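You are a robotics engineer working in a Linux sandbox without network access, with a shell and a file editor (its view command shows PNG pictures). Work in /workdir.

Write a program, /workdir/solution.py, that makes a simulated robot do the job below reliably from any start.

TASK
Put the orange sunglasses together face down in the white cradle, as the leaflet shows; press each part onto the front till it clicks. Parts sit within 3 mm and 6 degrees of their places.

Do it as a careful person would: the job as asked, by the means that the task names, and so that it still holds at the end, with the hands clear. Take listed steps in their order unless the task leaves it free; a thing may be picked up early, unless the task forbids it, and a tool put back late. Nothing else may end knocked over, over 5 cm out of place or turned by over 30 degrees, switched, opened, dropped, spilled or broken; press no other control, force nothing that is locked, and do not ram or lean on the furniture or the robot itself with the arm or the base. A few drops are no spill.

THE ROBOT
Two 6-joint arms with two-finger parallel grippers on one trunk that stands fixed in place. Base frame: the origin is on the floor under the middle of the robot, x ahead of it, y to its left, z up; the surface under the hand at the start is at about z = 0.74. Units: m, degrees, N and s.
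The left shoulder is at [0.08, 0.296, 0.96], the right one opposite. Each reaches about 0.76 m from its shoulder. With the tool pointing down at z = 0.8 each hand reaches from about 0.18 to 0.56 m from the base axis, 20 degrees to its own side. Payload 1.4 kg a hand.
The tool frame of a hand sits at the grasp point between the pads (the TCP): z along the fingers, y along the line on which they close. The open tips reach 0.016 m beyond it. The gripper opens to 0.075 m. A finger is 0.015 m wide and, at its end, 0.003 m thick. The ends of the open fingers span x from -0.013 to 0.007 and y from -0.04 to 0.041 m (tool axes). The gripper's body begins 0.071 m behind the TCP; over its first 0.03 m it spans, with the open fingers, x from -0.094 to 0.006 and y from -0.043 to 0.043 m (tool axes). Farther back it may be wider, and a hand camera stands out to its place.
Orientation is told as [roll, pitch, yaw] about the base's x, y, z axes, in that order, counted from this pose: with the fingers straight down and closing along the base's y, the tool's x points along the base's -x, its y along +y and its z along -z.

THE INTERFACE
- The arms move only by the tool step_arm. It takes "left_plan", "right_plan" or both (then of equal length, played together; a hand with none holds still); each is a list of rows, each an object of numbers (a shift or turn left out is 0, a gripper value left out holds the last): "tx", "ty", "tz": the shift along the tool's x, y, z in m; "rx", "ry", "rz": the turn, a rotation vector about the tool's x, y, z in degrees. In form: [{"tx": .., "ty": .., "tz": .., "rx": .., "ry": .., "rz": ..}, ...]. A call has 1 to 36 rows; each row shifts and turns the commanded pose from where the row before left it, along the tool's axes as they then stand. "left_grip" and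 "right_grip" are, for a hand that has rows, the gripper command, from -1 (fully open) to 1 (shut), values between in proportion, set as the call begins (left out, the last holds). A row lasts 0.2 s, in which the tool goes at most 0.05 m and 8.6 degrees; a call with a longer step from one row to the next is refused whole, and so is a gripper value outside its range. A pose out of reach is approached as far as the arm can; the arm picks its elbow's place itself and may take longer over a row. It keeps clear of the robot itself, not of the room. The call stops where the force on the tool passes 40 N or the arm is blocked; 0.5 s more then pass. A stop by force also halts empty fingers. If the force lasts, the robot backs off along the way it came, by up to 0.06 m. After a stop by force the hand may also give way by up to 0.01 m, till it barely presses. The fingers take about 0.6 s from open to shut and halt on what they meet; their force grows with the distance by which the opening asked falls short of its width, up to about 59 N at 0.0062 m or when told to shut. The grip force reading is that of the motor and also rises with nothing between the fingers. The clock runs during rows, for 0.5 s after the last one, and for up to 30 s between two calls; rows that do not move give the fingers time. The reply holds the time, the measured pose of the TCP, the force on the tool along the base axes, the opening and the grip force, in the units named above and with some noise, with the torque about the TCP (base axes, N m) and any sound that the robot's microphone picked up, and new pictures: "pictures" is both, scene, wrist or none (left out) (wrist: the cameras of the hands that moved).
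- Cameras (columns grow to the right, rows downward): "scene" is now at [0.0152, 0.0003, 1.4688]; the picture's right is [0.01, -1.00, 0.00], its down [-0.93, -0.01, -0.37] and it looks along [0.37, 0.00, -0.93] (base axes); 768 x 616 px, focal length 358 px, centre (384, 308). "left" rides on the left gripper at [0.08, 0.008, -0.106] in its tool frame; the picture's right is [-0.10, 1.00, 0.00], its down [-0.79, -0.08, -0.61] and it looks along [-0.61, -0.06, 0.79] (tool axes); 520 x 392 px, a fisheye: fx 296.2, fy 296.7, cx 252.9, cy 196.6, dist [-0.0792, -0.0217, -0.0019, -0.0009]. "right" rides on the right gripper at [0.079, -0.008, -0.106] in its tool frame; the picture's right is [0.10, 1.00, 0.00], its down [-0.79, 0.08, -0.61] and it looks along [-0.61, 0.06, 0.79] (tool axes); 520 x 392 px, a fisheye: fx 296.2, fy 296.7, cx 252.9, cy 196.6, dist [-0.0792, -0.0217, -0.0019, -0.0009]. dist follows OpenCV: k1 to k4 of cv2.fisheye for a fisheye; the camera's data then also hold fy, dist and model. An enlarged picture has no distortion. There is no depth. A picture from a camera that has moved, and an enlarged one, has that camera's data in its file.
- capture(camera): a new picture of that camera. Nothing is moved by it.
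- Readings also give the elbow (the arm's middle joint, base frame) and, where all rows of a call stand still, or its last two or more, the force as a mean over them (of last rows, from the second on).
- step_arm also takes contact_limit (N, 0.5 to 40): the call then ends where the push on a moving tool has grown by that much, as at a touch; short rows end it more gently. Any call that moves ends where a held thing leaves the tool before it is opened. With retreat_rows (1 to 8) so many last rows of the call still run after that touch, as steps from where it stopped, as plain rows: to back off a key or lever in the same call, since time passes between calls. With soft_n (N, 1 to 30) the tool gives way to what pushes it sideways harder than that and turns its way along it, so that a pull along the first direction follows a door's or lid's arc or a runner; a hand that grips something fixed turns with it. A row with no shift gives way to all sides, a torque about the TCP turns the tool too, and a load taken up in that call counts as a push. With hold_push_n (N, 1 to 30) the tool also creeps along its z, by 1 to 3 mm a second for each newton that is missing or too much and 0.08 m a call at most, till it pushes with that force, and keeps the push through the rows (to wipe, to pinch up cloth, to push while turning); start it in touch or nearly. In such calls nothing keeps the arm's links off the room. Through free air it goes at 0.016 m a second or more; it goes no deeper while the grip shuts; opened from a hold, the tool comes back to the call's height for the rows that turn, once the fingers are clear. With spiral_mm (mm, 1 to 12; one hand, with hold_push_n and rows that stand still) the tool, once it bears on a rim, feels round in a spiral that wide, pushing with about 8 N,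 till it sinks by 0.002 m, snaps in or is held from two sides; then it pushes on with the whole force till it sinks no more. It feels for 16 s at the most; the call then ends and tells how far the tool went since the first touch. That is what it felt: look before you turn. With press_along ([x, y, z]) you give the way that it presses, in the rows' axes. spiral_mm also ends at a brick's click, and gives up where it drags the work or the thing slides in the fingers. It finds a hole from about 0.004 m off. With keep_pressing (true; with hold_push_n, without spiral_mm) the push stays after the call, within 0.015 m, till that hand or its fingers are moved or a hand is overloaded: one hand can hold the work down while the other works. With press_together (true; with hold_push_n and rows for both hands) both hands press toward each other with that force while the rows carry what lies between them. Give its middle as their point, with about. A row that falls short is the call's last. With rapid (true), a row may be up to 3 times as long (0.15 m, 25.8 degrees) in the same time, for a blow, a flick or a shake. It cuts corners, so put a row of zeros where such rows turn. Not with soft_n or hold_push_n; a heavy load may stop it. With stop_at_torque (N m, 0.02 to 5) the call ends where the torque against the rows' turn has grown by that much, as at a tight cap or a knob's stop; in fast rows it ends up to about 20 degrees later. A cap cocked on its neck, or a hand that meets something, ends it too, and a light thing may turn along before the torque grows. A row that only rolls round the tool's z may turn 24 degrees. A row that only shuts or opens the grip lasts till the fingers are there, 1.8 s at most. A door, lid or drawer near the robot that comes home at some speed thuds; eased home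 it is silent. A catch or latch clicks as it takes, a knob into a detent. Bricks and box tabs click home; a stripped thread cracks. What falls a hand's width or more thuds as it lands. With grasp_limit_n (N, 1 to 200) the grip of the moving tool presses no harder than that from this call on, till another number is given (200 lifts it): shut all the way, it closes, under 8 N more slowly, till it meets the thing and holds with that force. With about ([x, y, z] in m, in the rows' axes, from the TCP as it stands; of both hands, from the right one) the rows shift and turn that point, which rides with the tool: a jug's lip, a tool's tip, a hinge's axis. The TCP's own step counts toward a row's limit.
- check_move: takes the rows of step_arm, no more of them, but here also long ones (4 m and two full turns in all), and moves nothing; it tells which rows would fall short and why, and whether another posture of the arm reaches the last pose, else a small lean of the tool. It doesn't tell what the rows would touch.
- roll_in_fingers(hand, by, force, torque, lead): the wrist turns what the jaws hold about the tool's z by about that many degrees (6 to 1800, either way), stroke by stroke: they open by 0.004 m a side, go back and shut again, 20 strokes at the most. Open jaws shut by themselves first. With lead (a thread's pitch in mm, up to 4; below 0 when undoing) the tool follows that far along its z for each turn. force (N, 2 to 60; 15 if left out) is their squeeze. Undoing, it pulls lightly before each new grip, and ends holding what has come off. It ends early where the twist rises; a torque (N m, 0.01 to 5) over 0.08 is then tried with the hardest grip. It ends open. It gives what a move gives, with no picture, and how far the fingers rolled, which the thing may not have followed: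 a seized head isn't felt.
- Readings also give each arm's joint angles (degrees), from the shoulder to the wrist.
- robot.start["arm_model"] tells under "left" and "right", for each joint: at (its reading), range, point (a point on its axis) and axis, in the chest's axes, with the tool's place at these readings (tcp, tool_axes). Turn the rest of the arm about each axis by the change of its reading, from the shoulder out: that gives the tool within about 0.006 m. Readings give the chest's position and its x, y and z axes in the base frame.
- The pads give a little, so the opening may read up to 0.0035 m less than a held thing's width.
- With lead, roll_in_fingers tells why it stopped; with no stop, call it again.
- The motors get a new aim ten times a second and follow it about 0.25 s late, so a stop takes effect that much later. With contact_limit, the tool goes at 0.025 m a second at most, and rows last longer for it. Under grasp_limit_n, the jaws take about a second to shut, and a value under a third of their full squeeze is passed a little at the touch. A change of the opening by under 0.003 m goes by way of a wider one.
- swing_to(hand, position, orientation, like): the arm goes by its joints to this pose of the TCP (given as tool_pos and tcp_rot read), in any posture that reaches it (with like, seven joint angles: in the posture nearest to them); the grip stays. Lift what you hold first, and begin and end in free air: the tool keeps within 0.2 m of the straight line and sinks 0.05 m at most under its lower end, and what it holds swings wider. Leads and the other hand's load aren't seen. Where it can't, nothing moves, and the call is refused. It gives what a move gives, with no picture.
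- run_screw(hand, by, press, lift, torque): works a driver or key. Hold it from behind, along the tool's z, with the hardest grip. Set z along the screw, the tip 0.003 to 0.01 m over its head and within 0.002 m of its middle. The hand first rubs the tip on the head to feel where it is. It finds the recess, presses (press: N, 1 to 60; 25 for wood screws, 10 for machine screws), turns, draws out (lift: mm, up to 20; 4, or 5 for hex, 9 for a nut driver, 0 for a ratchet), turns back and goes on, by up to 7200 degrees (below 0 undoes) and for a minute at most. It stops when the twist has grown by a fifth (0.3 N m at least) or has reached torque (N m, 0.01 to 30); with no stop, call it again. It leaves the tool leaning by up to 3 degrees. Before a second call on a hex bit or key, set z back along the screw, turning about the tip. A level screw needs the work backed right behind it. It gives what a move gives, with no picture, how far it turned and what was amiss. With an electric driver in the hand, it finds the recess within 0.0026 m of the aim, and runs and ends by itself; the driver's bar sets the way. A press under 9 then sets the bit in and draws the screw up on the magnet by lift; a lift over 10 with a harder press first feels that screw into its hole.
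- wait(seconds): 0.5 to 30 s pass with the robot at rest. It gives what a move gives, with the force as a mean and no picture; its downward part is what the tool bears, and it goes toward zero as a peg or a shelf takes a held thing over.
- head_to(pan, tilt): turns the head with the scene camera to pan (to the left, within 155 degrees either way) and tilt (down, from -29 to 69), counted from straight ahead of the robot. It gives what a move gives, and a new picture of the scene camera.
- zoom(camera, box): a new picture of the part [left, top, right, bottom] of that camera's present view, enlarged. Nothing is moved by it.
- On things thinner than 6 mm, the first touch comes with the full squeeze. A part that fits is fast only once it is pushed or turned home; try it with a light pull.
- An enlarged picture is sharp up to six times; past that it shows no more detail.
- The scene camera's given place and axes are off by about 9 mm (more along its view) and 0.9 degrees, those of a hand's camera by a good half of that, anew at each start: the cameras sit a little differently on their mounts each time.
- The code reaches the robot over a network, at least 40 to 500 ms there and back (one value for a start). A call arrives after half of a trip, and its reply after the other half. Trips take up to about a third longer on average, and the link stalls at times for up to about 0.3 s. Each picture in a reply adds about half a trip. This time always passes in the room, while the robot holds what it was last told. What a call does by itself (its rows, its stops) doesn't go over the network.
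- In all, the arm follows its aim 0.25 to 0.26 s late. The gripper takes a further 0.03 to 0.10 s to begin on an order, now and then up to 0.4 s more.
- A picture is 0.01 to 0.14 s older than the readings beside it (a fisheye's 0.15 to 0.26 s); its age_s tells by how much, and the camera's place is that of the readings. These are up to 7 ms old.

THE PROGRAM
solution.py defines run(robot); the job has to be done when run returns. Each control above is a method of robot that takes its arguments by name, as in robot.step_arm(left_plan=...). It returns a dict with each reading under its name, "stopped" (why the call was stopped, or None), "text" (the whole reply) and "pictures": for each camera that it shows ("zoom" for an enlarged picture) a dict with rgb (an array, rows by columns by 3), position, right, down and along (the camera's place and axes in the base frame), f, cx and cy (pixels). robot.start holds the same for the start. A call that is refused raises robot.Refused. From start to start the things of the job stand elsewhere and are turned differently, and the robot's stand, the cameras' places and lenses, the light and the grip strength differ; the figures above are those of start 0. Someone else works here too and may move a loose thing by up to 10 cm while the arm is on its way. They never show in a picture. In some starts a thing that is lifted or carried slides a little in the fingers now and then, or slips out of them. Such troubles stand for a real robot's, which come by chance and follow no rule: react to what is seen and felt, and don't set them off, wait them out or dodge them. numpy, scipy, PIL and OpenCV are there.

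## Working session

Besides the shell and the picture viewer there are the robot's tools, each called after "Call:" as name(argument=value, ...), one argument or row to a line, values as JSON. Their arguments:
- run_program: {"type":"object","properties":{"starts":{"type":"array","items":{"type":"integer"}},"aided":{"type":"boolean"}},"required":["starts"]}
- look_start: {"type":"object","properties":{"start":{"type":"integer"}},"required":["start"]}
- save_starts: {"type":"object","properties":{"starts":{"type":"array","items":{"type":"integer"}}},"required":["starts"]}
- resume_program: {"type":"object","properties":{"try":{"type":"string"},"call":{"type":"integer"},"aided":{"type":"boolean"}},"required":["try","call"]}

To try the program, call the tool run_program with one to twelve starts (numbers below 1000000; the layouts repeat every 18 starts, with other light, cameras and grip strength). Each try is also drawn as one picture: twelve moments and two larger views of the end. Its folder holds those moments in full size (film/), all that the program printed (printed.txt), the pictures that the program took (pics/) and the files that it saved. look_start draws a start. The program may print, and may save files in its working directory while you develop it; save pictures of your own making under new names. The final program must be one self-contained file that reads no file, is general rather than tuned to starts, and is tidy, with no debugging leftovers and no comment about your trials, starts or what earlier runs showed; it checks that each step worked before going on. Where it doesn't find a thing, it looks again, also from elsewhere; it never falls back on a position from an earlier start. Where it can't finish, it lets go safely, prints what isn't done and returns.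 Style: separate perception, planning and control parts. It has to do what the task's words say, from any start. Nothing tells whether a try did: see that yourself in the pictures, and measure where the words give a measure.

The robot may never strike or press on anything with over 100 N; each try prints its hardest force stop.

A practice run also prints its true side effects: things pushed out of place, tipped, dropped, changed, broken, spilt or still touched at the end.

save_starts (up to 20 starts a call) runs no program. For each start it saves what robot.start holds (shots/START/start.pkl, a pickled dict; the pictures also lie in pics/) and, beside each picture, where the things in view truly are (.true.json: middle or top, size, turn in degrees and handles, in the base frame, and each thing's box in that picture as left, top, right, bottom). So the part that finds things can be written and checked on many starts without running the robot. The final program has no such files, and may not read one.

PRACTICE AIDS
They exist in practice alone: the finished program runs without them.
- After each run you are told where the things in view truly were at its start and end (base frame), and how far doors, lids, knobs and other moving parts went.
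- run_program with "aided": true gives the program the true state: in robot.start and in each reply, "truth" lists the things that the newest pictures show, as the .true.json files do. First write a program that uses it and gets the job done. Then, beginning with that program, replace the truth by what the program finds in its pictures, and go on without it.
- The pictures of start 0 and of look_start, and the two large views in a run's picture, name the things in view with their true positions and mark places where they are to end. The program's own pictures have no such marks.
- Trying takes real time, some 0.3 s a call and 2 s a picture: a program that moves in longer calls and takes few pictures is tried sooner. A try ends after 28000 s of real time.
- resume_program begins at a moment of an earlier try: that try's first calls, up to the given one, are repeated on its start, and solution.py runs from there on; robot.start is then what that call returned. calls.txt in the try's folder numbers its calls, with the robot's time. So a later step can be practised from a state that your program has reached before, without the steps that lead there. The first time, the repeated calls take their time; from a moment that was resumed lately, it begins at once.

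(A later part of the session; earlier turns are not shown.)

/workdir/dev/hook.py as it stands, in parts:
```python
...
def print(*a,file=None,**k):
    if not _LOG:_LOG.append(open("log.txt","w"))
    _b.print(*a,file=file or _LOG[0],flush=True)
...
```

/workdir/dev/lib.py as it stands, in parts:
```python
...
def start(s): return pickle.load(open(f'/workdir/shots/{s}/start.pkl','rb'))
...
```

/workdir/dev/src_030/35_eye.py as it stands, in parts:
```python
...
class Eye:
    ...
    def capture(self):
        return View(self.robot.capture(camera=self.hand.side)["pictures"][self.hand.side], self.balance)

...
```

```bash
cd /workdir && cat dev/fits.py; python3 dev/fits.py 031_start37 420 p107 p108 p109 p130 p131 p132; sed -n '/^\[356/,$p' runs/031_start37/log.txt | cut -c1-200 | head -20
```

```text
import sys,glob
from PIL import Image
d=glob.glob(f'/workdir/runs/{sys.argv[1]}*')[0];h=int(sys.argv[2]);W=1560
ims=[Image.open(f'{d}/fit_{int(a):03d}.jpg' if a.isdigit() else sorted(glob.glob(f'{d}/pics/*.png'),key=lambda f:int(f.split('/')[-1].split('_')[0]))[3:][int(a[1:])]).convert('RGB') for a in sys.argv[3:]]
ims=[i.resize((i.width*h//i.height,h),Image.LANCZOS) for i in ims]
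x=y=0;pos=[]
for i in ims:
    if x+i.width>W:x=0;y+=h
    pos.append((x,y));x+=i.width
o=Image.new('RGB',(max(p[0]+i.width for p,i in zip(pos,ims)),y+h))
for p,i in zip(pos,ims):o.paste(i,p)
o.save('/workdir/pics/t1.png')
[356 f271 p127] locate 0.77 162 (368.0,-47.1,773.3 yaw -89.0 tilt 6.6)
[356 f271 p127] seen [  7.4   7.1 -22.1   5.2  -3.6  -1.3]
[359 f272 p128] locate 0.8 168 (366.9,-48.1,772.6 yaw -88.2 tilt 4.5)
[359 f272 p128] seen [ -0.8   1.8 -16.3  -2.1   0.7   1.3]
[361 f273 p129] locate 0.76 160 (366.9,-47.9,771.9 yaw -88.3 tilt 4.8)
[361 f273 p129] seen [ 0.2  0.2 -4.8 -0.4 -0.5  0. ]
[363 f274 p130] locate 0.63 133 (366.8,-49.0,771.7 yaw -88.5 tilt 5.7)
[363 f274 p130] seen [-0.8  1.   2.5 -0.1 -1.1  0.2]
[365 f275 p131] locate 0.71 150 (366.3,-48.2,772.2 yaw -88.4 tilt 6.5)
[365 f275 p131] seen [ 0.3 -1.   2.2 -3.6 -1.9  0.6]
[368 f276 p132] load 0.72 0.8 0.0082 [ 0.1  0.7 -0.3 -0.2 -1.2 -0.7] [-0.7  0.7  3.2 -0.2  0.7 -0.6]
[370 f277 p133] load 0.75 1.1 0.0082 [-2.1  0.8  1.4  0.9  0.  -0. ] [-2.8  1.5  4.7  0.8  0.8 -0.7]
[371 f284 p134] note unseen
[373 f285 p135] load 0.81 0.3 0.0082 [-0.2 -0.2  0.4  0.2  0.   0. ] [-3.   1.3  5.1  1.   0.8 -0.7]
[374 f292 p136] note unseen
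[376 f293 p137] load 0.78 0.4 0.0082 [ 0.  -0.3  0.2  0.  -0.2  0.1] [-2.7  1.2  4.8  0.8  0.5 -0.6]
[377 f300 p138] note unseen
[379 f301 p139] load 0.79 1.2 0.0082 [ 1.8 -1.  -0.9 -0.7 -0.1 -0.1] [-1.   0.5  3.7  0.1  0.6 -0.7]
[380 f308 p140] note unseen
[382 f309 p141] load 0.76 0.1 0.0082 [ 0.7 -0.1 -0.8 -0.6 -0.4 -0.1] [-0.3  0.4  2.9 -0.5  0.2 -0.9]
```

View /workdir/pics/t1.png

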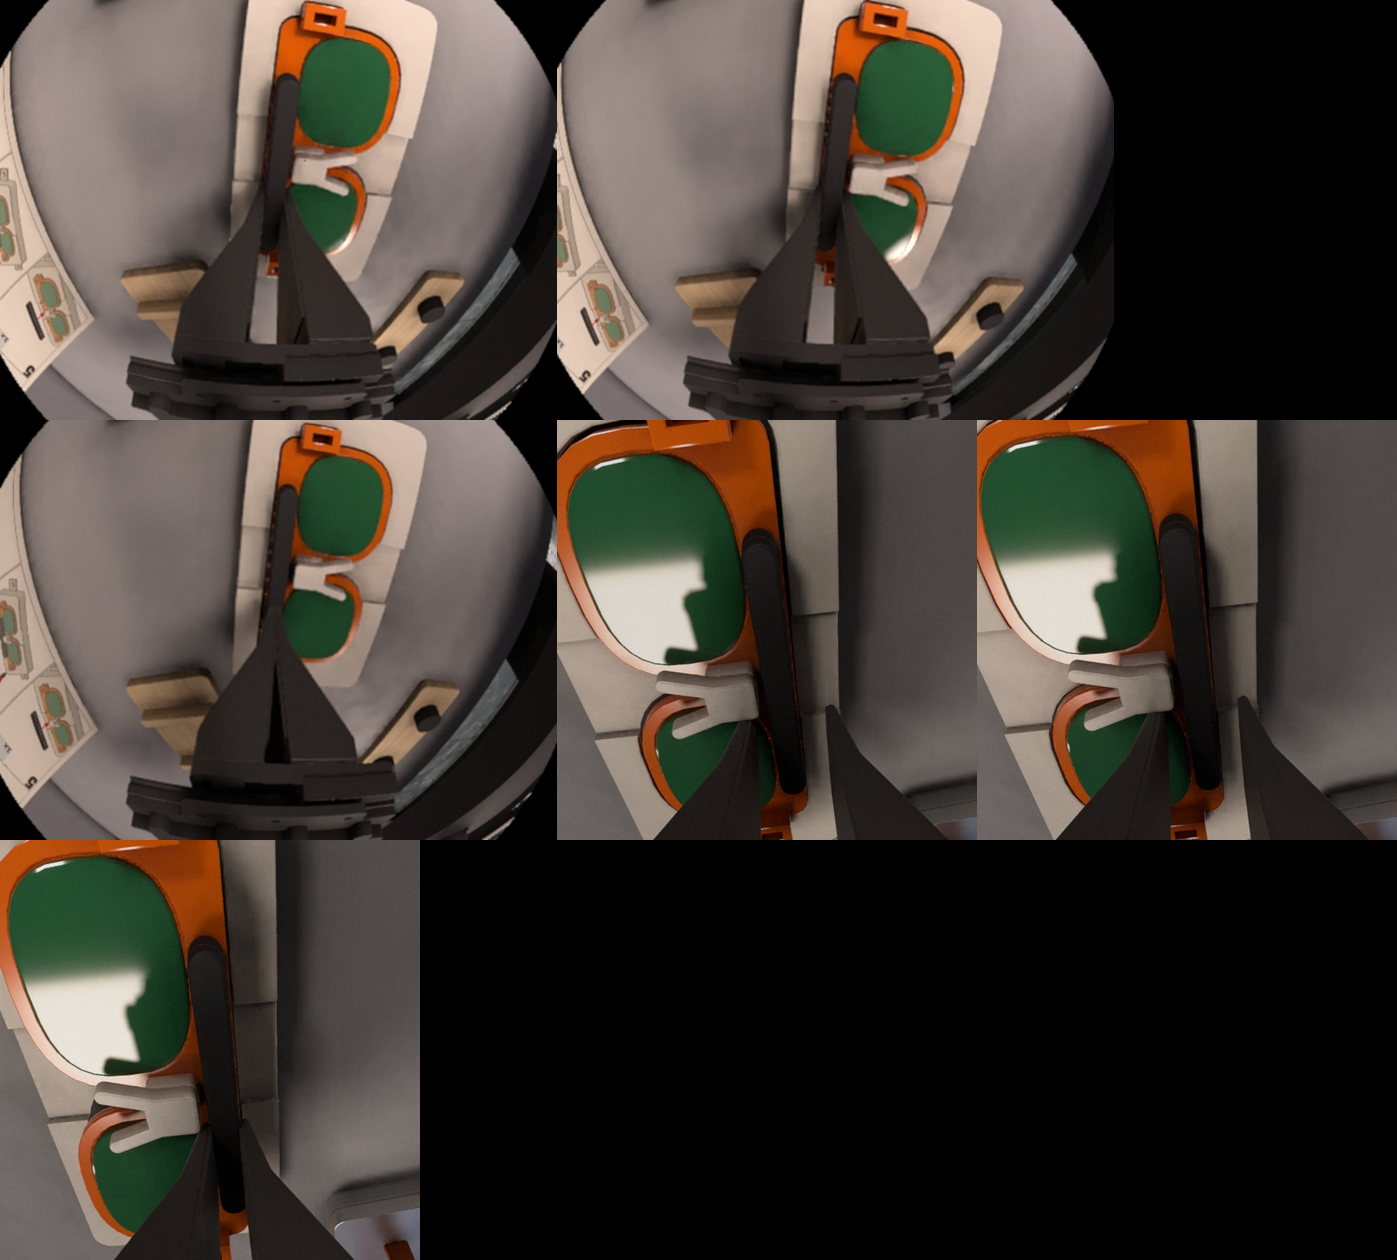

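```bash
cd /workdir && grep -c "didn't click" runs/0[23]*/log.txt | grep -v ":0"; cat > solution.py <<'E'
def run(robot):
    print('START', [l for l in robot.start['text'].splitlines() if 'heard' in l or 'force' in l or 'time' in l])
    for i in range(6):
        r = robot.wait(seconds=0.5)
        print(i, [l for l in r['text'].splitlines() if 'heard' in l or 'right_ft_force' in l or 'time' in l or 'right_tool_pos' in l])
    r = robot.capture(camera='right')
    print(r['text'])
E
```

```text
runs/021_start0/log.txt:1
runs/024_start20/log.txt:1
runs/031_start37/log.txt:1
```

Call:
resume_program(
  try="031_start37",
  call=264,
)

```text
start 37: the program ran to its end; ended at 586 s after 7 calls; force stops 0; side effects: gl lens1 is still touched; gl bar is still touched; picture: runs/032_start37/film.png
truly, at the start (base frame, m): frame front middle [0.438, 0.137, 0.771], turned -70.0 degrees; sun lens middle [0.233, 0.176, 0.766], turned -97.0 degrees; sun lens middle [0.222, 0.087, 0.766], turned -97.0 degrees; nose pad middle [0.359, -0.325, 0.746], turned 134.0 degrees; brow bar middle [0.248, -0.066, 0.746], turned -55.0 degrees; temple arm middle [0.453, -0.165, 0.82], turned -82.0 degrees; temple arm middle [0.461, -0.224, 0.82], turned -82.0 degrees; lens holder middle [0.227, 0.132, 0.752], turned -97.0 degrees; frame rest middle [0.435, 0.136, 0.752], turned -70.0 degrees; leaflet middle [0.671, -0.031, 0.873], turned -85.0 degrees; temple holder middle [0.466, -0.193, 0.75], turned -82.0 degrees
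truly, at the end (base frame, m): frame front middle [0.36, -0.05, 0.769], turned -90.0 degrees; sun lens middle [0.357, -0.084, 0.767], turned 91.0 degrees; sun lens middle [0.357, -0.015, 0.767], turned 91.0 degrees; nose pad middle [0.362, -0.05, 0.773], turned -90.0 degrees; brow bar middle [0.383, -0.049, 0.773], turned 91.0 degrees; temple arm middle [0.453, -0.165, 0.82], turned -82.0 degrees; temple arm middle [0.461, -0.224, 0.82], turned -82.0 degrees; frame rest middle [0.435, 0.136, 0.752], turned -70.0 degrees; temple holder middle [0.466, -0.193, 0.75], turned -82.0 degrees; lens holder middle [0.227, 0.131, 0.752], turned -97.0 degrees; leaflet middle [0.671, -0.031, 0.873], turned -85.0 degrees; head block middle [0.317, 0.7, 0.766], turned -90.0 degrees; temple bar middle [0.385, 0.68, 0.748], turned -90.0 degrees; temple bar middle [0.439, 0.68, 0.748], turned -90.0 degrees; tier beam middle [0.262, 0.779, 0.752], turned -90.0 degrees; temple bar middle [0.493, 0.68, 0.748], turned -90.0 degrees
START ['time_s: 578.8', 'left_ft_force: [0.8, 0.0, 0.6]', 'left_mean force: [-0.17, -0.03, 0.35]', 'left_grip_force: 27.5', 'right_ft_force: [0.7, 1.6, 5.1]', 'right_mean force: [0.14, 1.19, 4.61]', 'right_grip_force: 41.7']
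0 ['time_s: 579.9', 'right_tool_pos: [0.3813, -0.0291, 0.7859]', 'right_ft_force: [0.4, 0.7, 7.3]']
1 ['time_s: 580.9', 'right_tool_pos: [0.3813, -0.029, 0.7859]', 'right_ft_force: [0.6, 1.9, 7.5]']
2 ['time_s: 582.0', 'right_tool_pos: [0.3813, -0.029, 0.7859]', 'right_ft_force: [0.9, 2.1, 7.8]']
3 ['time_s: 583.1', 'right_tool_pos: [0.3813, -0.029, 0.7859]', 'right_ft_force: [1.1, 1.1, 7.6]']
4 ['time_s: 584.2', 'right_tool_pos: [0.3813, -0.029, 0.7859]', 'right_ft_force: [0.8, -0.7, 4.8]', 'heard: snap']
5 ['time_s: 585.3', 'right_tool_pos: [0.3813, -0.029, 0.7859]', 'right_ft_force: [0.3, -0.8, 6.0]']
taken
```

```bash
cd /workdir && cat > solution.py <<'E'
import time
def run(robot):
    def show(r): print([l for l in r['text'].splitlines() if 'heard' in l or 'right_ft_force' in l or 'time' in l or 'right_tool_pos' in l])
    show(robot.wait(seconds=0.5))
    time.sleep(12)
    show(robot.wait(seconds=0.5))
    show(robot.step_arm(right_plan=[{'tz':0.004},{'tz':0},{'tz':0}]))
    show(robot.step_arm(right_plan=[{'tz':0.004},{'tz':0},{'tz':0}]))
    show(robot.step_arm(right_plan=[{'tz':0.004},{'tz':0},{'tz':0}]))
E
```

```text
(no output)
```

Call:
resume_program(
  try="031_start37",
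  call=264,
)

```text
start 37: the program ran to its end; ended at 597 s after 5 calls; force stops 0; side effects: gl lens1 is still touched; gl bar is still touched; picture: runs/033_start37/film.png
truly, at the start (base frame, m): frame front middle [0.438, 0.137, 0.771], turned -70.0 degrees; sun lens middle [0.233, 0.176, 0.766], turned -97.0 degrees; sun lens middle [0.222, 0.087, 0.766], turned -97.0 degrees; nose pad middle [0.359, -0.325, 0.746], turned 134.0 degrees; brow bar middle [0.248, -0.066, 0.746], turned -55.0 degrees; temple arm middle [0.453, -0.165, 0.82], turned -82.0 degrees; temple arm middle [0.461, -0.224, 0.82], turned -82.0 degrees; lens holder middle [0.227, 0.132, 0.752], turned -97.0 degrees; frame rest middle [0.435, 0.136, 0.752], turned -70.0 degrees; leaflet middle [0.671, -0.031, 0.873], turned -85.0 degrees; temple holder middle [0.466, -0.193, 0.75], turned -82.0 degrees
truly, at the end (base frame, m): frame front middle [0.36, -0.05, 0.769], turned -90.0 degrees; sun lens middle [0.357, -0.084, 0.767], turned 91.0 degrees; sun lens middle [0.357, -0.015, 0.767], turned 91.0 degrees; nose pad middle [0.362, -0.05, 0.773], turned -90.0 degrees; brow bar middle [0.383, -0.05, 0.773], turned 91.0 degrees; temple arm middle [0.453, -0.165, 0.82], turned -82.0 degrees; frame rest middle [0.435, 0.136, 0.752], turned -70.0 degrees; temple holder middle [0.466, -0.193, 0.75], turned -82.0 degrees; lens holder middle [0.227, 0.131, 0.752], turned -97.0 degrees; leaflet middle [0.671, -0.031, 0.873], turned -85.0 degrees; head block middle [0.317, 0.7, 0.766], turned -90.0 degrees; temple bar middle [0.385, 0.68, 0.748], turned -90.0 degrees; temple bar middle [0.439, 0.68, 0.748], turned -90.0 degrees; tier beam middle [0.262,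 0.779, 0.752], turned -90.0 degrees; temple bar middle [0.493, 0.68, 0.748], turned -90.0 degrees; tier beam middle [0.262, 0.837, 0.752], turned -90.0 degrees
['time_s: 579.9', 'right_tool_pos: [0.3813, -0.0291, 0.7859]', 'right_ft_force: [0.4, 0.7, 7.3]']
['time_s: 592.9', 'right_tool_pos: [0.3813, -0.029, 0.7859]', 'right_ft_force: [0.3, 1.5, 7.3]']
['time_s: 594.1', 'right_tool_pos: [0.3808, -0.0286, 0.7849]', 'right_ft_force: [-3.1, -3.0, 11.3]', 'heard: snap']
['time_s: 595.4', 'right_tool_pos: [0.3811, -0.0297, 0.7839]', 'right_ft_force: [-0.1, 0.5, 17.2]']
['time_s: 596.6', 'right_tool_pos: [0.3805, -0.0293, 0.783]', 'right_ft_force: [-2.3, -0.6, 23.2]']
```

```bash
cd /workdir && cat > solution.py <<'E'
import time
def run(robot):
    def show(r): print([l for l in r['text'].splitlines() if 'heard' in l or 'right_ft_force' in l or 'time' in l or 'right_tool_pos' in l])
    for i in range(4): show(robot.wait(seconds=0.5))
    time.sleep(3)
    show(robot.wait(seconds=0.5))
    show(robot.step_arm(right_plan=[{'tz':0.004},{'tz':0},{'tz':0}]))
    show(robot.step_arm(right_plan=[{'tz':0.004},{'tz':0},{'tz':0}]))
    show(robot.step_arm(right_plan=[{'tz':0.004},{'tz':0},{'tz':0}]))
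E
```

```text
(no output)
```

Call:
resume_program(
  try="031_start37",
  call=264,
)

```text
start 37: the program ran to its end; ended at 591 s after 8 calls; force stops 0; side effects: gl lens1 is still touched; gl bar is still touched; picture: runs/034_start37/film.png
truly, at the start (base frame, m): frame front middle [0.438, 0.137, 0.771], turned -70.0 degrees; sun lens middle [0.233, 0.176, 0.766], turned -97.0 degrees; sun lens middle [0.222, 0.087, 0.766], turned -97.0 degrees; nose pad middle [0.359, -0.325, 0.746], turned 134.0 degrees; brow bar middle [0.248, -0.066, 0.746], turned -55.0 degrees; temple arm middle [0.453, -0.165, 0.82], turned -82.0 degrees; temple arm middle [0.461, -0.224, 0.82], turned -82.0 degrees; lens holder middle [0.227, 0.132, 0.752], turned -97.0 degrees; frame rest middle [0.435, 0.136, 0.752], turned -70.0 degrees; leaflet middle [0.671, -0.031, 0.873], turned -85.0 degrees; temple holder middle [0.466, -0.193, 0.75], turned -82.0 degrees
truly, at the end (base frame, m): frame front middle [0.36, -0.05, 0.769], turned -90.0 degrees; sun lens middle [0.357, -0.084, 0.767], turned 91.0 degrees; sun lens middle [0.357, -0.015, 0.767], turned 91.0 degrees; nose pad middle [0.362, -0.05, 0.773], turned -90.0 degrees; brow bar middle [0.383, -0.05, 0.773], turned 91.0 degrees; temple arm middle [0.453, -0.165, 0.82], turned -82.0 degrees; frame rest middle [0.435, 0.136, 0.752], turned -70.0 degrees; temple holder middle [0.466, -0.193, 0.75], turned -82.0 degrees; lens holder middle [0.227, 0.131, 0.752], turned -97.0 degrees; leaflet middle [0.671, -0.031, 0.873], turned -85.0 degrees; head block middle [0.317, 0.7, 0.766], turned -90.0 degrees; temple bar middle [0.385, 0.68, 0.748], turned -90.0 degrees; temple bar middle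 [0.439, 0.68, 0.748], turned -90.0 degrees; tier beam middle [0.262, 0.779, 0.752], turned -90.0 degrees; temple bar middle [0.493, 0.68, 0.748], turned -90.0 degrees; tier beam middle [0.262, 0.837, 0.752], turned -90.0 degrees
['time_s: 579.9', 'right_tool_pos: [0.3813, -0.0291, 0.7859]', 'right_ft_force: [0.4, 0.7, 7.3]']
['time_s: 580.9', 'right_tool_pos: [0.3813, -0.029, 0.7859]', 'right_ft_force: [0.6, 1.9, 7.5]']
['time_s: 582.0', 'right_tool_pos: [0.3813, -0.029, 0.7859]', 'right_ft_force: [0.7, 2.0, 6.2]']
['time_s: 583.1', 'right_tool_pos: [0.3813, -0.029, 0.7859]', 'right_ft_force: [1.1, 1.1, 7.6]']
['time_s: 587.2', 'right_tool_pos: [0.3813, -0.0291, 0.7859]', 'right_ft_force: [0.2, -0.5, 6.8]']
['time_s: 588.4', 'right_tool_pos: [0.3808, -0.029, 0.7849]', 'right_ft_force: [-2.2, -1.8, 11.5]', 'heard: snap']
['time_s: 589.6', 'right_tool_pos: [0.3811, -0.0297, 0.7839]', 'right_ft_force: [0.2, 0.7, 17.3]']
['time_s: 590.8', 'right_tool_pos: [0.3806, -0.0293, 0.783]', 'right_ft_force: [-2.4, -1.4, 23.2]']
```

```bash
cd /workdir && awk '/== nose pad/{f=1} f' runs/031_start52/log.txt | cut -c1-260; grep -B3 -A3 "stopped in" runs/031_start52/trace.txt | cut -c1-330; python3 dev/fits.py 031_start52 380 103 104 105 106 107 109 110 113 114 115 116 117
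```

```text
[137 f103 p63] == nose pad left lean 0 heading 180 cost 18 (286.4,148.8,740.0 yaw 120.0 tilt 0.0)
[139 f104 p64] locate 0.49 138 (462.2,146.1,740.0 yaw 62.3 tilt 0.1)
[139 f104 p64] TROUBLE the nose pad is not where it was
[145 f105 p66] found ['(461.1,146.0,740.0 yaw 61.8 tilt 0.0)']
[145 f105 p66] == nose pad left lean 0 heading 180 cost 18 (286.4,148.8,740.0 yaw 120.0 tilt 0.0)
[147 f106 p67] locate 0.56 150 (462.1,146.0,740.0 yaw 61.9 tilt 0.0)
[147 f106 p67] seen [  0.9  -6.3 -48.8   0.7  -0.3   1.1]
[152 f107 p68] locate 0.49 130 (461.1,146.2,740.0 yaw 61.9 tilt 0.1)
[152 f107 p68] seen [ -1.   -0.  -20.   -0.1  -0.1   0. ]
[154 f107 p68] TROUBLE the left hand was stopped: stopped in row 9 (left hand): the force on the tool passed its limit at 42 N (the readings are from after the stop); the commanded pose is now the measured one
[161 f109 p71] found ['(463.8,145.7,740.0 yaw 62.0 tilt 0.0)']
[161 f109 p71] == nose pad left lean 0 heading 180 cost 28 (290.4,148.8,740.0 yaw 120.0 tilt 0.0)
[163 f110 p72] locate 0.53 148 (461.9,146.4,740.0 yaw 62.2 tilt 0.0)
[163 f110 p72] TROUBLE the nose pad is not where it was
[171 f113 p76] found ['(463.8,145.7,740.0 yaw 62.1 tilt 0.0)']
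[171 f113 p76] == nose pad left lean 0 heading 180 cost 38 (290.4,148.8,740.0 yaw 120.0 tilt 0.0)
[173 f114 p77] locate 0.61 166 (462.7,145.7,740.0 yaw 61.9 tilt 0.1)
[173 f114 p77] seen [  0.7  -5.8 -48.9   0.7   0.    0.9]
[178 f115 p78] locate 0.51 133 (461.2,145.6,740.0 yaw 61.9 tilt 0.2)
[178 f115 p78] seen [ -1.1   0.8 -20.   -0.4  -0.1   0.2]
[180 f115 p78] TROUBLE the left hand was stopped: stopped in row 9 (left hand): the force on the tool passed its limit at 43 N (the readings are from after the stop); the commanded pose is now the measured one
[186 f116 p80] found ['(459.4,146.2,740.0 yaw 62.2 tilt 0.0)']
[186 f116 p80] == nose pad right lean 30 heading 180 cost 46 (284.8,146.4,740.0 yaw 150.0 tilt 0.0)
[189 f117 p81] locate 0.25 56 (455.0,148.6,740.0 yaw 56.4 tilt 0.1)
[189 f117 p81] TROUBLE the nose pad is not where it was
Stopped, as the nose pad is not where it was. Not fitted: nose pad, brow bar, left temple, right temple.
150 step_arm left {'left_plan': 12} t 341.9 [0.4604, 0.145, 0.7803] [-3.2, 1.2, 7.6] 0.0289 0.0 None []
151 step_arm left {'left_plan': 12} t 345.0 [0.4599, 0.1448, 0.7804] [-1.7, 0.5, 6.9] 0.0289 0.1 None []
153 step_arm left {'left_plan': 14} t 348.9 [0.4576, 0.1453, 0.7769] [2.0, 0.8, 25.5] 0.0289 0.1 None []
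154 step_arm left {'left_plan': 11} t 351.3 [0.4586, 0.1443, 0.7784] [1.3, 1.0, 15.2] 0.0289 0.0 stopped in row 9 (left hand): the force on the tool passed its limit at 42 N (the readings are from after the stop); the commanded pose is now the measured one ['stops so far: 1, the hardest at 42 N', 'stopped in row 9 (left hand): t
155 step_arm left {'left_plan': 2} t 352.4 [0.4585, 0.1443, 0.7785] [0.2, 0.1, 15.1] 0.0289 0.1 None ['stops so far: 1, the hardest at 42 N']
156 step_arm left {'left_plan': 4, 'left_grip': 0.23} t 353.8 [0.4585, 0.1443, 0.7785] [0.9, 0.8, 14.3] 0.0289 0.1 None ['stops so far: 1, the hardest at 42 N']
157 step_arm left {'left_plan': 8} t 356.1 [0.4556, 0.1459, 0.811] [0.9, -0.9, -1.8] 0.0289 0.0 None ['stops so far: 1, the hardest at 42 N']
--
176 step_arm left {'left_plan': 12} t 432.0 [0.4606, 0.1455, 0.7806] [1.0, 0.2, 7.4] 0.0289 0.0 None ['stops so far: 1, the hardest at 42 N']
177 step_arm left {'left_plan': 12} t 435.1 [0.4606, 0.1449, 0.7805] [3.6, -1.5, 6.8] 0.0289 0.0 None ['stops so far: 1, the hardest at 42 N']
179 step_arm left {'left_plan': 14} t 439.0 [0.4575, 0.1446, 0.7769] [1.0, -0.1, 24.9] 0.0289 0.0 None ['stops so far: 1, the hardest at 42 N']
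180 step_arm left {'left_plan': 11} t 441.4 [0.4579, 0.1439, 0.7785] [0.6, 0.7, 15.0] 0.0289 0.1 stopped in row 9 (left hand): the force on the tool passed its limit at 43 N (the readings are from after the stop); the commanded pose is now the measured one ['stops so far: 2, the hardest at 43 N', 'stopped in row 9 (left hand): t
181 step_arm left {'left_plan': 2} t 442.5 [0.4578, 0.1439, 0.7786] [0.6, 0.9, 16.2] 0.0289 0.1 None ['stops so far: 2, the hardest at 43 N']
182 step_arm left {'left_plan': 4, 'left_grip': 0.23} t 444.0 [0.4578, 0.1439, 0.7786] [-0.3, 1.0, 15.9] 0.0289 0.1 None ['stops so far: 2, the hardest at 43 N']
183 step_arm left {'left_plan': 8} t 446.3 [0.454, 0.1453, 0.8113] [1.8, 0.1, -3.1] 0.0289 0.1 None ['stops so far: 2, the hardest at 43 N']
```

View /workdir/pics/t1.png

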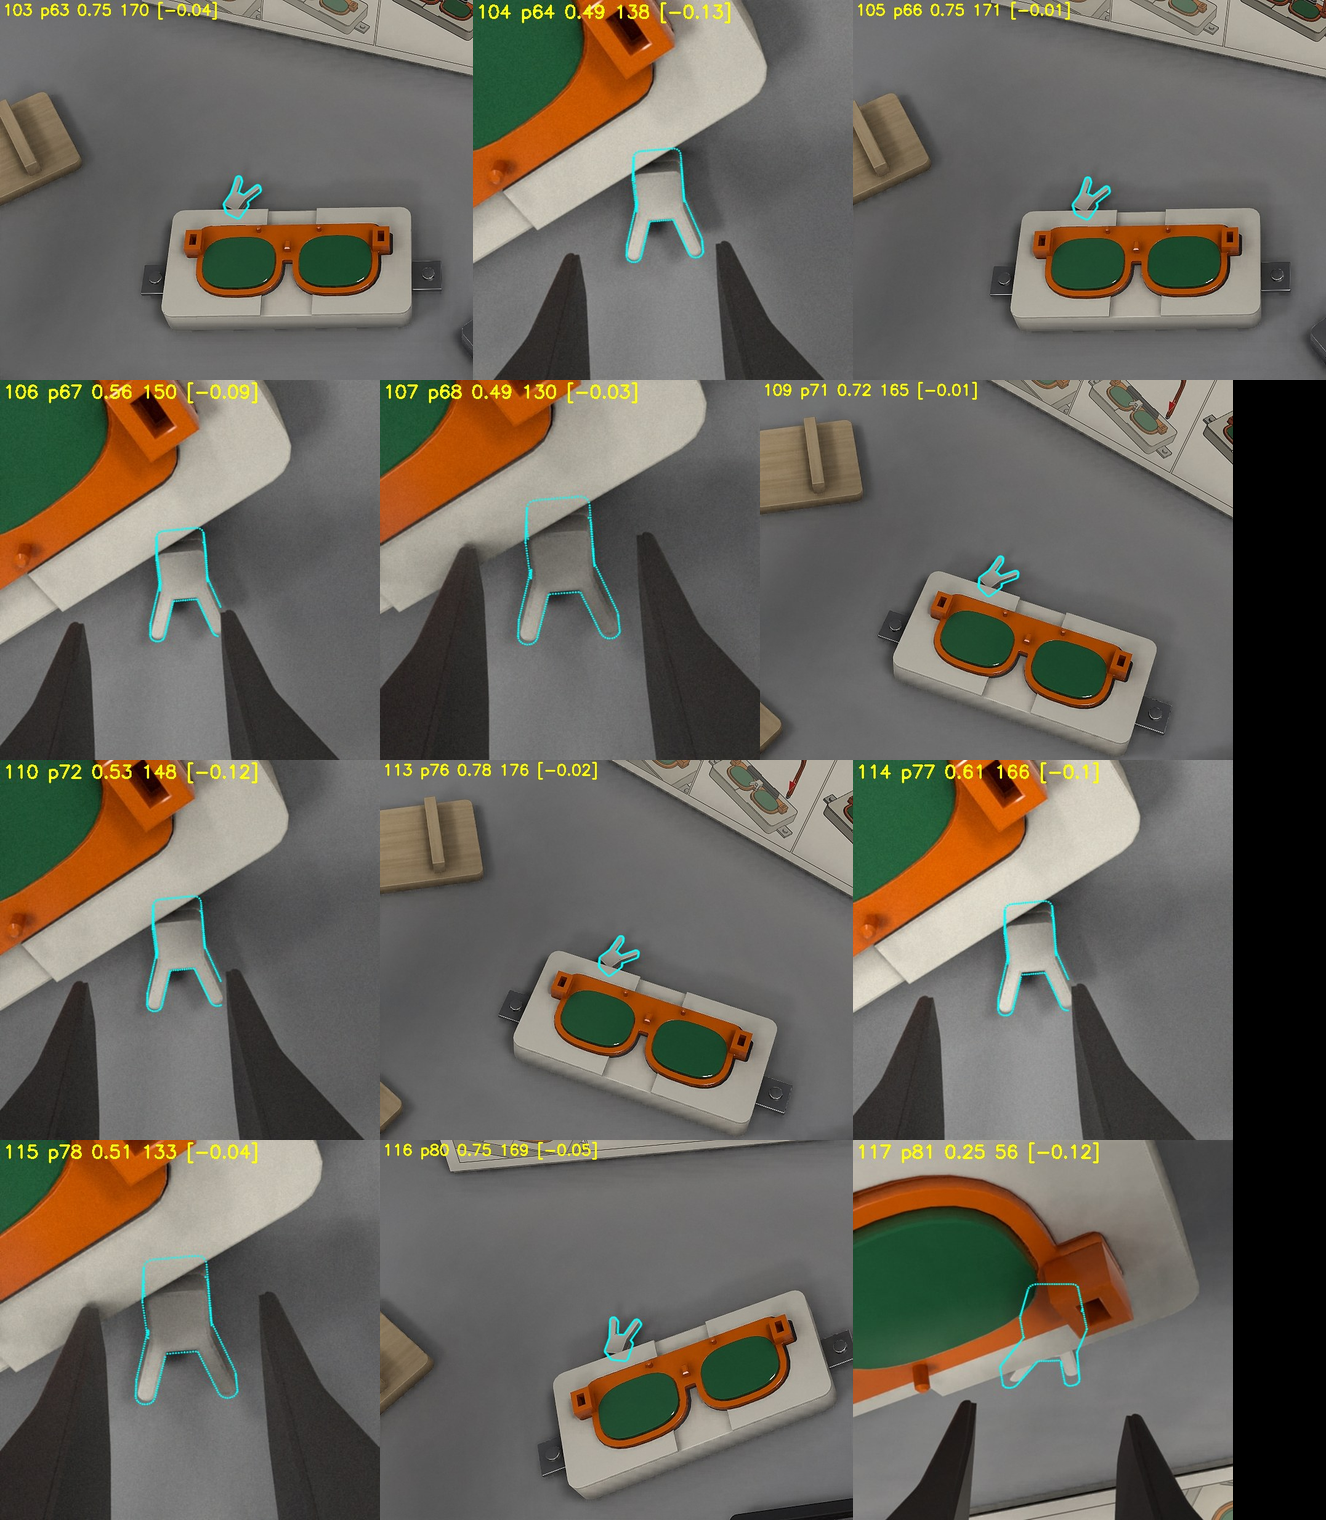

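```bash
cd /workdir && for d in runs/029* runs/030* runs/031*; do echo -n "$(basename $d): "; awk '/== nose pad/{f=1;printf "| "} /== brow bar/{f=0} f&&/locate/{printf "%s ",$5}' $d/log.txt; echo; done; grep -A3 "== nose pad" runs/031_start35/log.txt runs/030_start34/log.txt | cut -c1-200; grep -B1 "== nose pad" runs/031_start35/log.txt runs/030_start34/log.txt | cut -c1-200; cat dev/plans.py; cat dev/lib.py; cat dev/ed.py
```

```text
029_start29: | 0.78 0.0 | 0.74 0.76 0.69 0.78 0.73 | 0.78 0.72 0.48 0.57 0.54 
029_start30: | 0.87 0.86 0.73 0.79 
029_start31: | 0.74 0.71 0.73 0.77 
029_start32: 
029_start33: | 0.82 0.77 0.66 0.7 0.68 
029_start34: 
030_start31: | 0.78 0.79 0.73 0.81 0.8 
030_start32: | 0.86 0.81 0.48 0.54 | 0.85 0.82 0.52 0.58 
030_start34: | 0.58 0.05 | 0.7 0.7 0.62 0.68 | 0.69 0.65 0.7 0.64 0.66 
031_start35: | 0.22 | 0.71 0.71 0.65 0.74 0.71 
031_start36: | 0.75 0.74 0.71 0.73 | 0.76 0.72 0.72 0.73 
031_start37: | 0.6 0.67 0.64 0.64 | 0.69 0.66 0.43 0.52 
031_start39: | 0.81 0.8 0.78 0.81 | 0.69 0.64 0.62 0.67 
031_start43: | 0.86 0.86 0.87 0.94 0.94 
031_start52: | 0.49 | 0.56 0.49 | 0.53 | 0.61 0.51 | 0.25 
runs/031_start35/log.txt:[135 f102 p60] == nose pad right lean 15 heading 0 cost 12 False
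runs/031_start35/log.txt-[137 f103 p61] locate 0.22 29 (241.7,4.3,740.0 yaw 8.6 tilt 0.0)
runs/031_start35/log.txt-[137 f103 p61] TROUBLE the nose pad is not where it was
runs/031_start35/log.txt-[143 f104 p63] found ['(295.1,-95.1,740.0 yaw 8.1 tilt 0.0)']
runs/031_start35/log.txt:[143 f104 p63] == nose pad right lean 15 heading 0 cost 12 False
runs/031_start35/log.txt-[146 f105 p64] locate 0.71 149 (292.7,-101.2,740.0 yaw 6.8 tilt 0.1)
runs/031_start35/log.txt-[146 f105 p64] seen [  1.7  -5.1 -45.3  -0.4   0.7  -0.2]
runs/031_start35/log.txt-[149 f106 p65] locate 0.71 147 (292.5,-101.1,739.9 yaw 6.7 tilt 0.1)
--
runs/030_start34/log.txt:[140 f109 p63] == nose pad left lean 0 heading 180 cost 18 (290.4,160.8,740.0 yaw 120.0 tilt 0.0)
runs/030_start34/log.txt-[142 f110 p64] locate 0.58 173 (460.4,151.3,740.0 yaw 61.3 tilt 0.1)
runs/030_start34/log.txt-[142 f110 p64] seen [ -2.   -0.7 -50.2   0.8  -0.2   0.5]
runs/030_start34/log.txt-[147 f111 p65] locate 0.05 13 (458.5,150.1,740.0 yaw 66.2 tilt 0.0)
--
runs/030_start34/log.txt:[153 f112 p67] == nose pad left lean 0 heading 180 cost 18 (290.4,160.8,740.0 yaw 120.0 tilt 0.0)
runs/030_start34/log.txt-[155 f113 p68] locate 0.7 209 (464.8,233.7,740.0 yaw 83.5 tilt 0.1)
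runs/030_start34/log.txt-[155 f113 p68] seen [ -0.2  -0.9 -50.9   0.8  -0.    0.9]
runs/030_start34/log.txt-[157 f114 p69] locate 0.7 203 (464.2,232.5,740.0 yaw 83.2 tilt 0.1)
--
runs/030_start34/log.txt:[172 f117 p72] == nose pad left lean 0 heading 0 cost 0 False
runs/030_start34/log.txt-[175 f118 p73] locate 0.69 150 (293.5,160.7,740.0 yaw 120.6 tilt 0.1)
runs/030_start34/log.txt-[175 f118 p73] seen [ -2.4  -1.3 -47.5   0.4  -0.4   0.4]
runs/030_start34/log.txt-[177 f119 p74] locate 0.65 136 (293.6,161.1,739.9 yaw 120.6 tilt 0.1)
runs/031_start35/log.txt-[135 f102 p60] found ['(266.8,-27.5,740.0 yaw 0.1 tilt 0.0)']
runs/031_start35/log.txt:[135 f102 p60] == nose pad right lean 15 heading 0 cost 12 False
--
runs/031_start35/log.txt-[143 f104 p63] found ['(295.1,-95.1,740.0 yaw 8.1 tilt 0.0)']
runs/031_start35/log.txt:[143 f104 p63] == nose pad right lean 15 heading 0 cost 12 False
--
runs/030_start34/log.txt-[140 f109 p63] found ['(461.3,151.7,740.0 yaw 60.8 tilt 0.0)']
runs/030_start34/log.txt:[140 f109 p63] == nose pad left lean 0 heading 180 cost 18 (290.4,160.8,740.0 yaw 120.0 tilt 0.0)
--
runs/030_start34/log.txt-[153 f112 p67] found ['(466.2,234.7,740.0 yaw 83.2 tilt 0.0)']
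runs/030_start34/log.txt:[153 f112 p67] == nose pad left lean 0 heading 180 cost 18 (290.4,160.8,740.0 yaw 120.0 tilt 0.0)
--
runs/030_start34/log.txt-[169 f117 p72] land 2.2 [0.4, 1.1, 14.4]
runs/030_start34/log.txt:[172 f117 p72] == nose pad left lean 0 heading 0 cost 0 False
exec(open('/workdir/dev/lib.py').read())
import time
C=pickle.load(open('/workdir/dev/cradles.pkl','rb'))
class H:
    def __init__(s,st,side): s.side=side;s.chain=Chain(st,side)
N={'frame front':FRONT,'sun lens':LENS,'nose pad':PAD,'brow bar':BAR,'temple arm':TEMPLE}
for s in map(int,sys.argv[1:]) if sys.argv[1:] else range(18):
    st=start(s);T=truth(s);hands=[H(st,'left'),H(st,'right')];cr=raised(levelled(C[s]),0.762)
    lf=[t for t in T if t['name']=='leaflet']
    ob=leaflet_points(flat([*lf[0]['centre'][:2],.74],lf[0]['yaw'])) if lf else np.zeros((0,3))
    busy=np.array([t['centre'][:2] for t in T]+[cr[:2,3]])
    g=np.array([[x,y,.74] for x in np.arange(.2,.6,.02) for y in np.arange(-.4,.4,.02)])
    g=g[np.linalg.norm(g[:,None,:2]-busy,axis=2).min(1)>.12];spots=[]
    for p in sorted(g,key=lambda p:np.hypot(p[0]-.36,.5*p[1])):
        if len(spots)<10 and all(np.linalg.norm(p-q)>.06 for q in spots):spots.append(p)
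    out=[f'{s} cr{cr[:2,3].round(2)}']
    for t in T:
        k=N.get(t['name'])
        if k is None: continue
        src=flat([*t['centre'][:2],k.rests[0]],t['yaw'])@shift(*-k.shape.middle[:2])
        step=[x for x in STEPS if x.kind is k][0]
        tr=plan_transfer(hands,k,src,cr@step.seat,spots,ob,np.zeros((0,3)),[])
        out.append(f"{k.name[:3]}:"+('NONE' if tr is None else f"{tr.hand.side[0]}{tr.grip.lean}/{tr.grip.heading}={tr.cost:.0f}{'*'*(tr.stop is not None)}"))
    ob2=np.vstack([ob]+[apply(cr@x.seat,TEMPLE.shape.points[::20]) for x in STEPS if x.kind is TEMPLE])
    for h in hands:
        v=plan_viewpoint(h.chain,cr[:3,3],ob2);out.append('V-' if v is None else f"V{np.linalg.norm(v[:3,3]-cr[:3,3])*1e3:.0f}/{180-tilt_of(v):.0f}")
    p=plan_touch(hands,cr,.036,ob2)
    if p:
        v=plan_viewpoint(p[0].chain,cr[:3,3],ob2)
        r=v is not None and plan_route(p[0].chain,p[0].chain.solve(v)[0][0],p[0].chain.solve(raised(p[1],LIFT))[0][0],hand_boxes(.075),ob2)
        out.append(f"T{p[0].side[0]}{180-tilt_of(p[1]):.0f} {bool(r)}")
    else: out.append('T-')
    print(*out,flush=True)
import sys,pickle,json,glob,os
for f in sorted(glob.glob('/workdir/src/[0-8]*.py')): exec(compile(open(f).read(),f,'exec'))
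from PIL import Image
sys.path.insert(0,'/workdir/dev');from sheet import sheet
def flat(c,yaw): return shift(*c)@turn('z',yaw)
def load(path,gain=1.0):
    j=json.load(open(path[:-4]+'.json'));j['rgb']=np.array(Image.open(path).convert('RGB'));return View(j,gain)
def overlay(view,shape,place,hidden=None,im=None,col=(0,255,255),up=1):
    if im is None: im=cv2.resize(np.clip(view.rgb,0,255).astype(np.uint8),None,fx=up,fy=up,interpolation=cv2.INTER_CUBIC)
    ch=shape.contour(view,place,hidden);px,_=view.project_edges(*shape.contour_points(place,ch))
    for u in (px+.5)*up-.5: cv2.circle(im,tuple(np.round(u*8).astype(int)),5,col,-1,cv2.LINE_AA,3)
    return im
def truth(s): return json.load(open(glob.glob(f'/workdir/shots/{s}/pics/*scene.true.json')[0]))['things']
def start(s): return pickle.load(open(f'/workdir/shots/{s}/start.pkl','rb'))
def tw(M): return np.round(to_twist(M)*[1e3,1e3,1e3,57.3,57.3,57.3],1)
def pics(run):
    d=glob.glob(f'/workdir/runs/{run}*')[0]
    return sorted(glob.glob(f'{d}/pics/*.png'),key=lambda f:int(f.split('/')[-1].split('_')[0]))[3:]
def fits(run): return pickle.load(open(glob.glob(f'/workdir/runs/{run}*')[0]+'/fits.pkl','rb'))
def mask_of(f,i,v): return None if f['hidden'][i] is None else np.unpackbits(f['hidden'][i])[:v.size[0]*v.size[1]].reshape(v.size[::-1])
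def note(*a):
    if a[0] is None: a[1].swells=a[2]
def sub(f,a,b,n=1):
    f=f if '/' in f else [g for g in __import__('glob').glob('/workdir/src/*.py') if f in g][0]
    s=open(f).read();assert s.count(a)>=1,(f,a[:80]);open(f,'w').write(s.replace(a,b) if n==0 else s.replace(a,b,n))
def block(f,start,end,new):
    """replaces from the text start up to (not including) the text end"""
    f=f if '/' in f else [g for g in __import__('glob').glob('/workdir/src/*.py') if f in g][0]
    s=open(f).read();i=s.index(start);j=len(s) if end is None else s.index(end,i+1);open(f,'w').write(s[:i]+new+s[j:])
```

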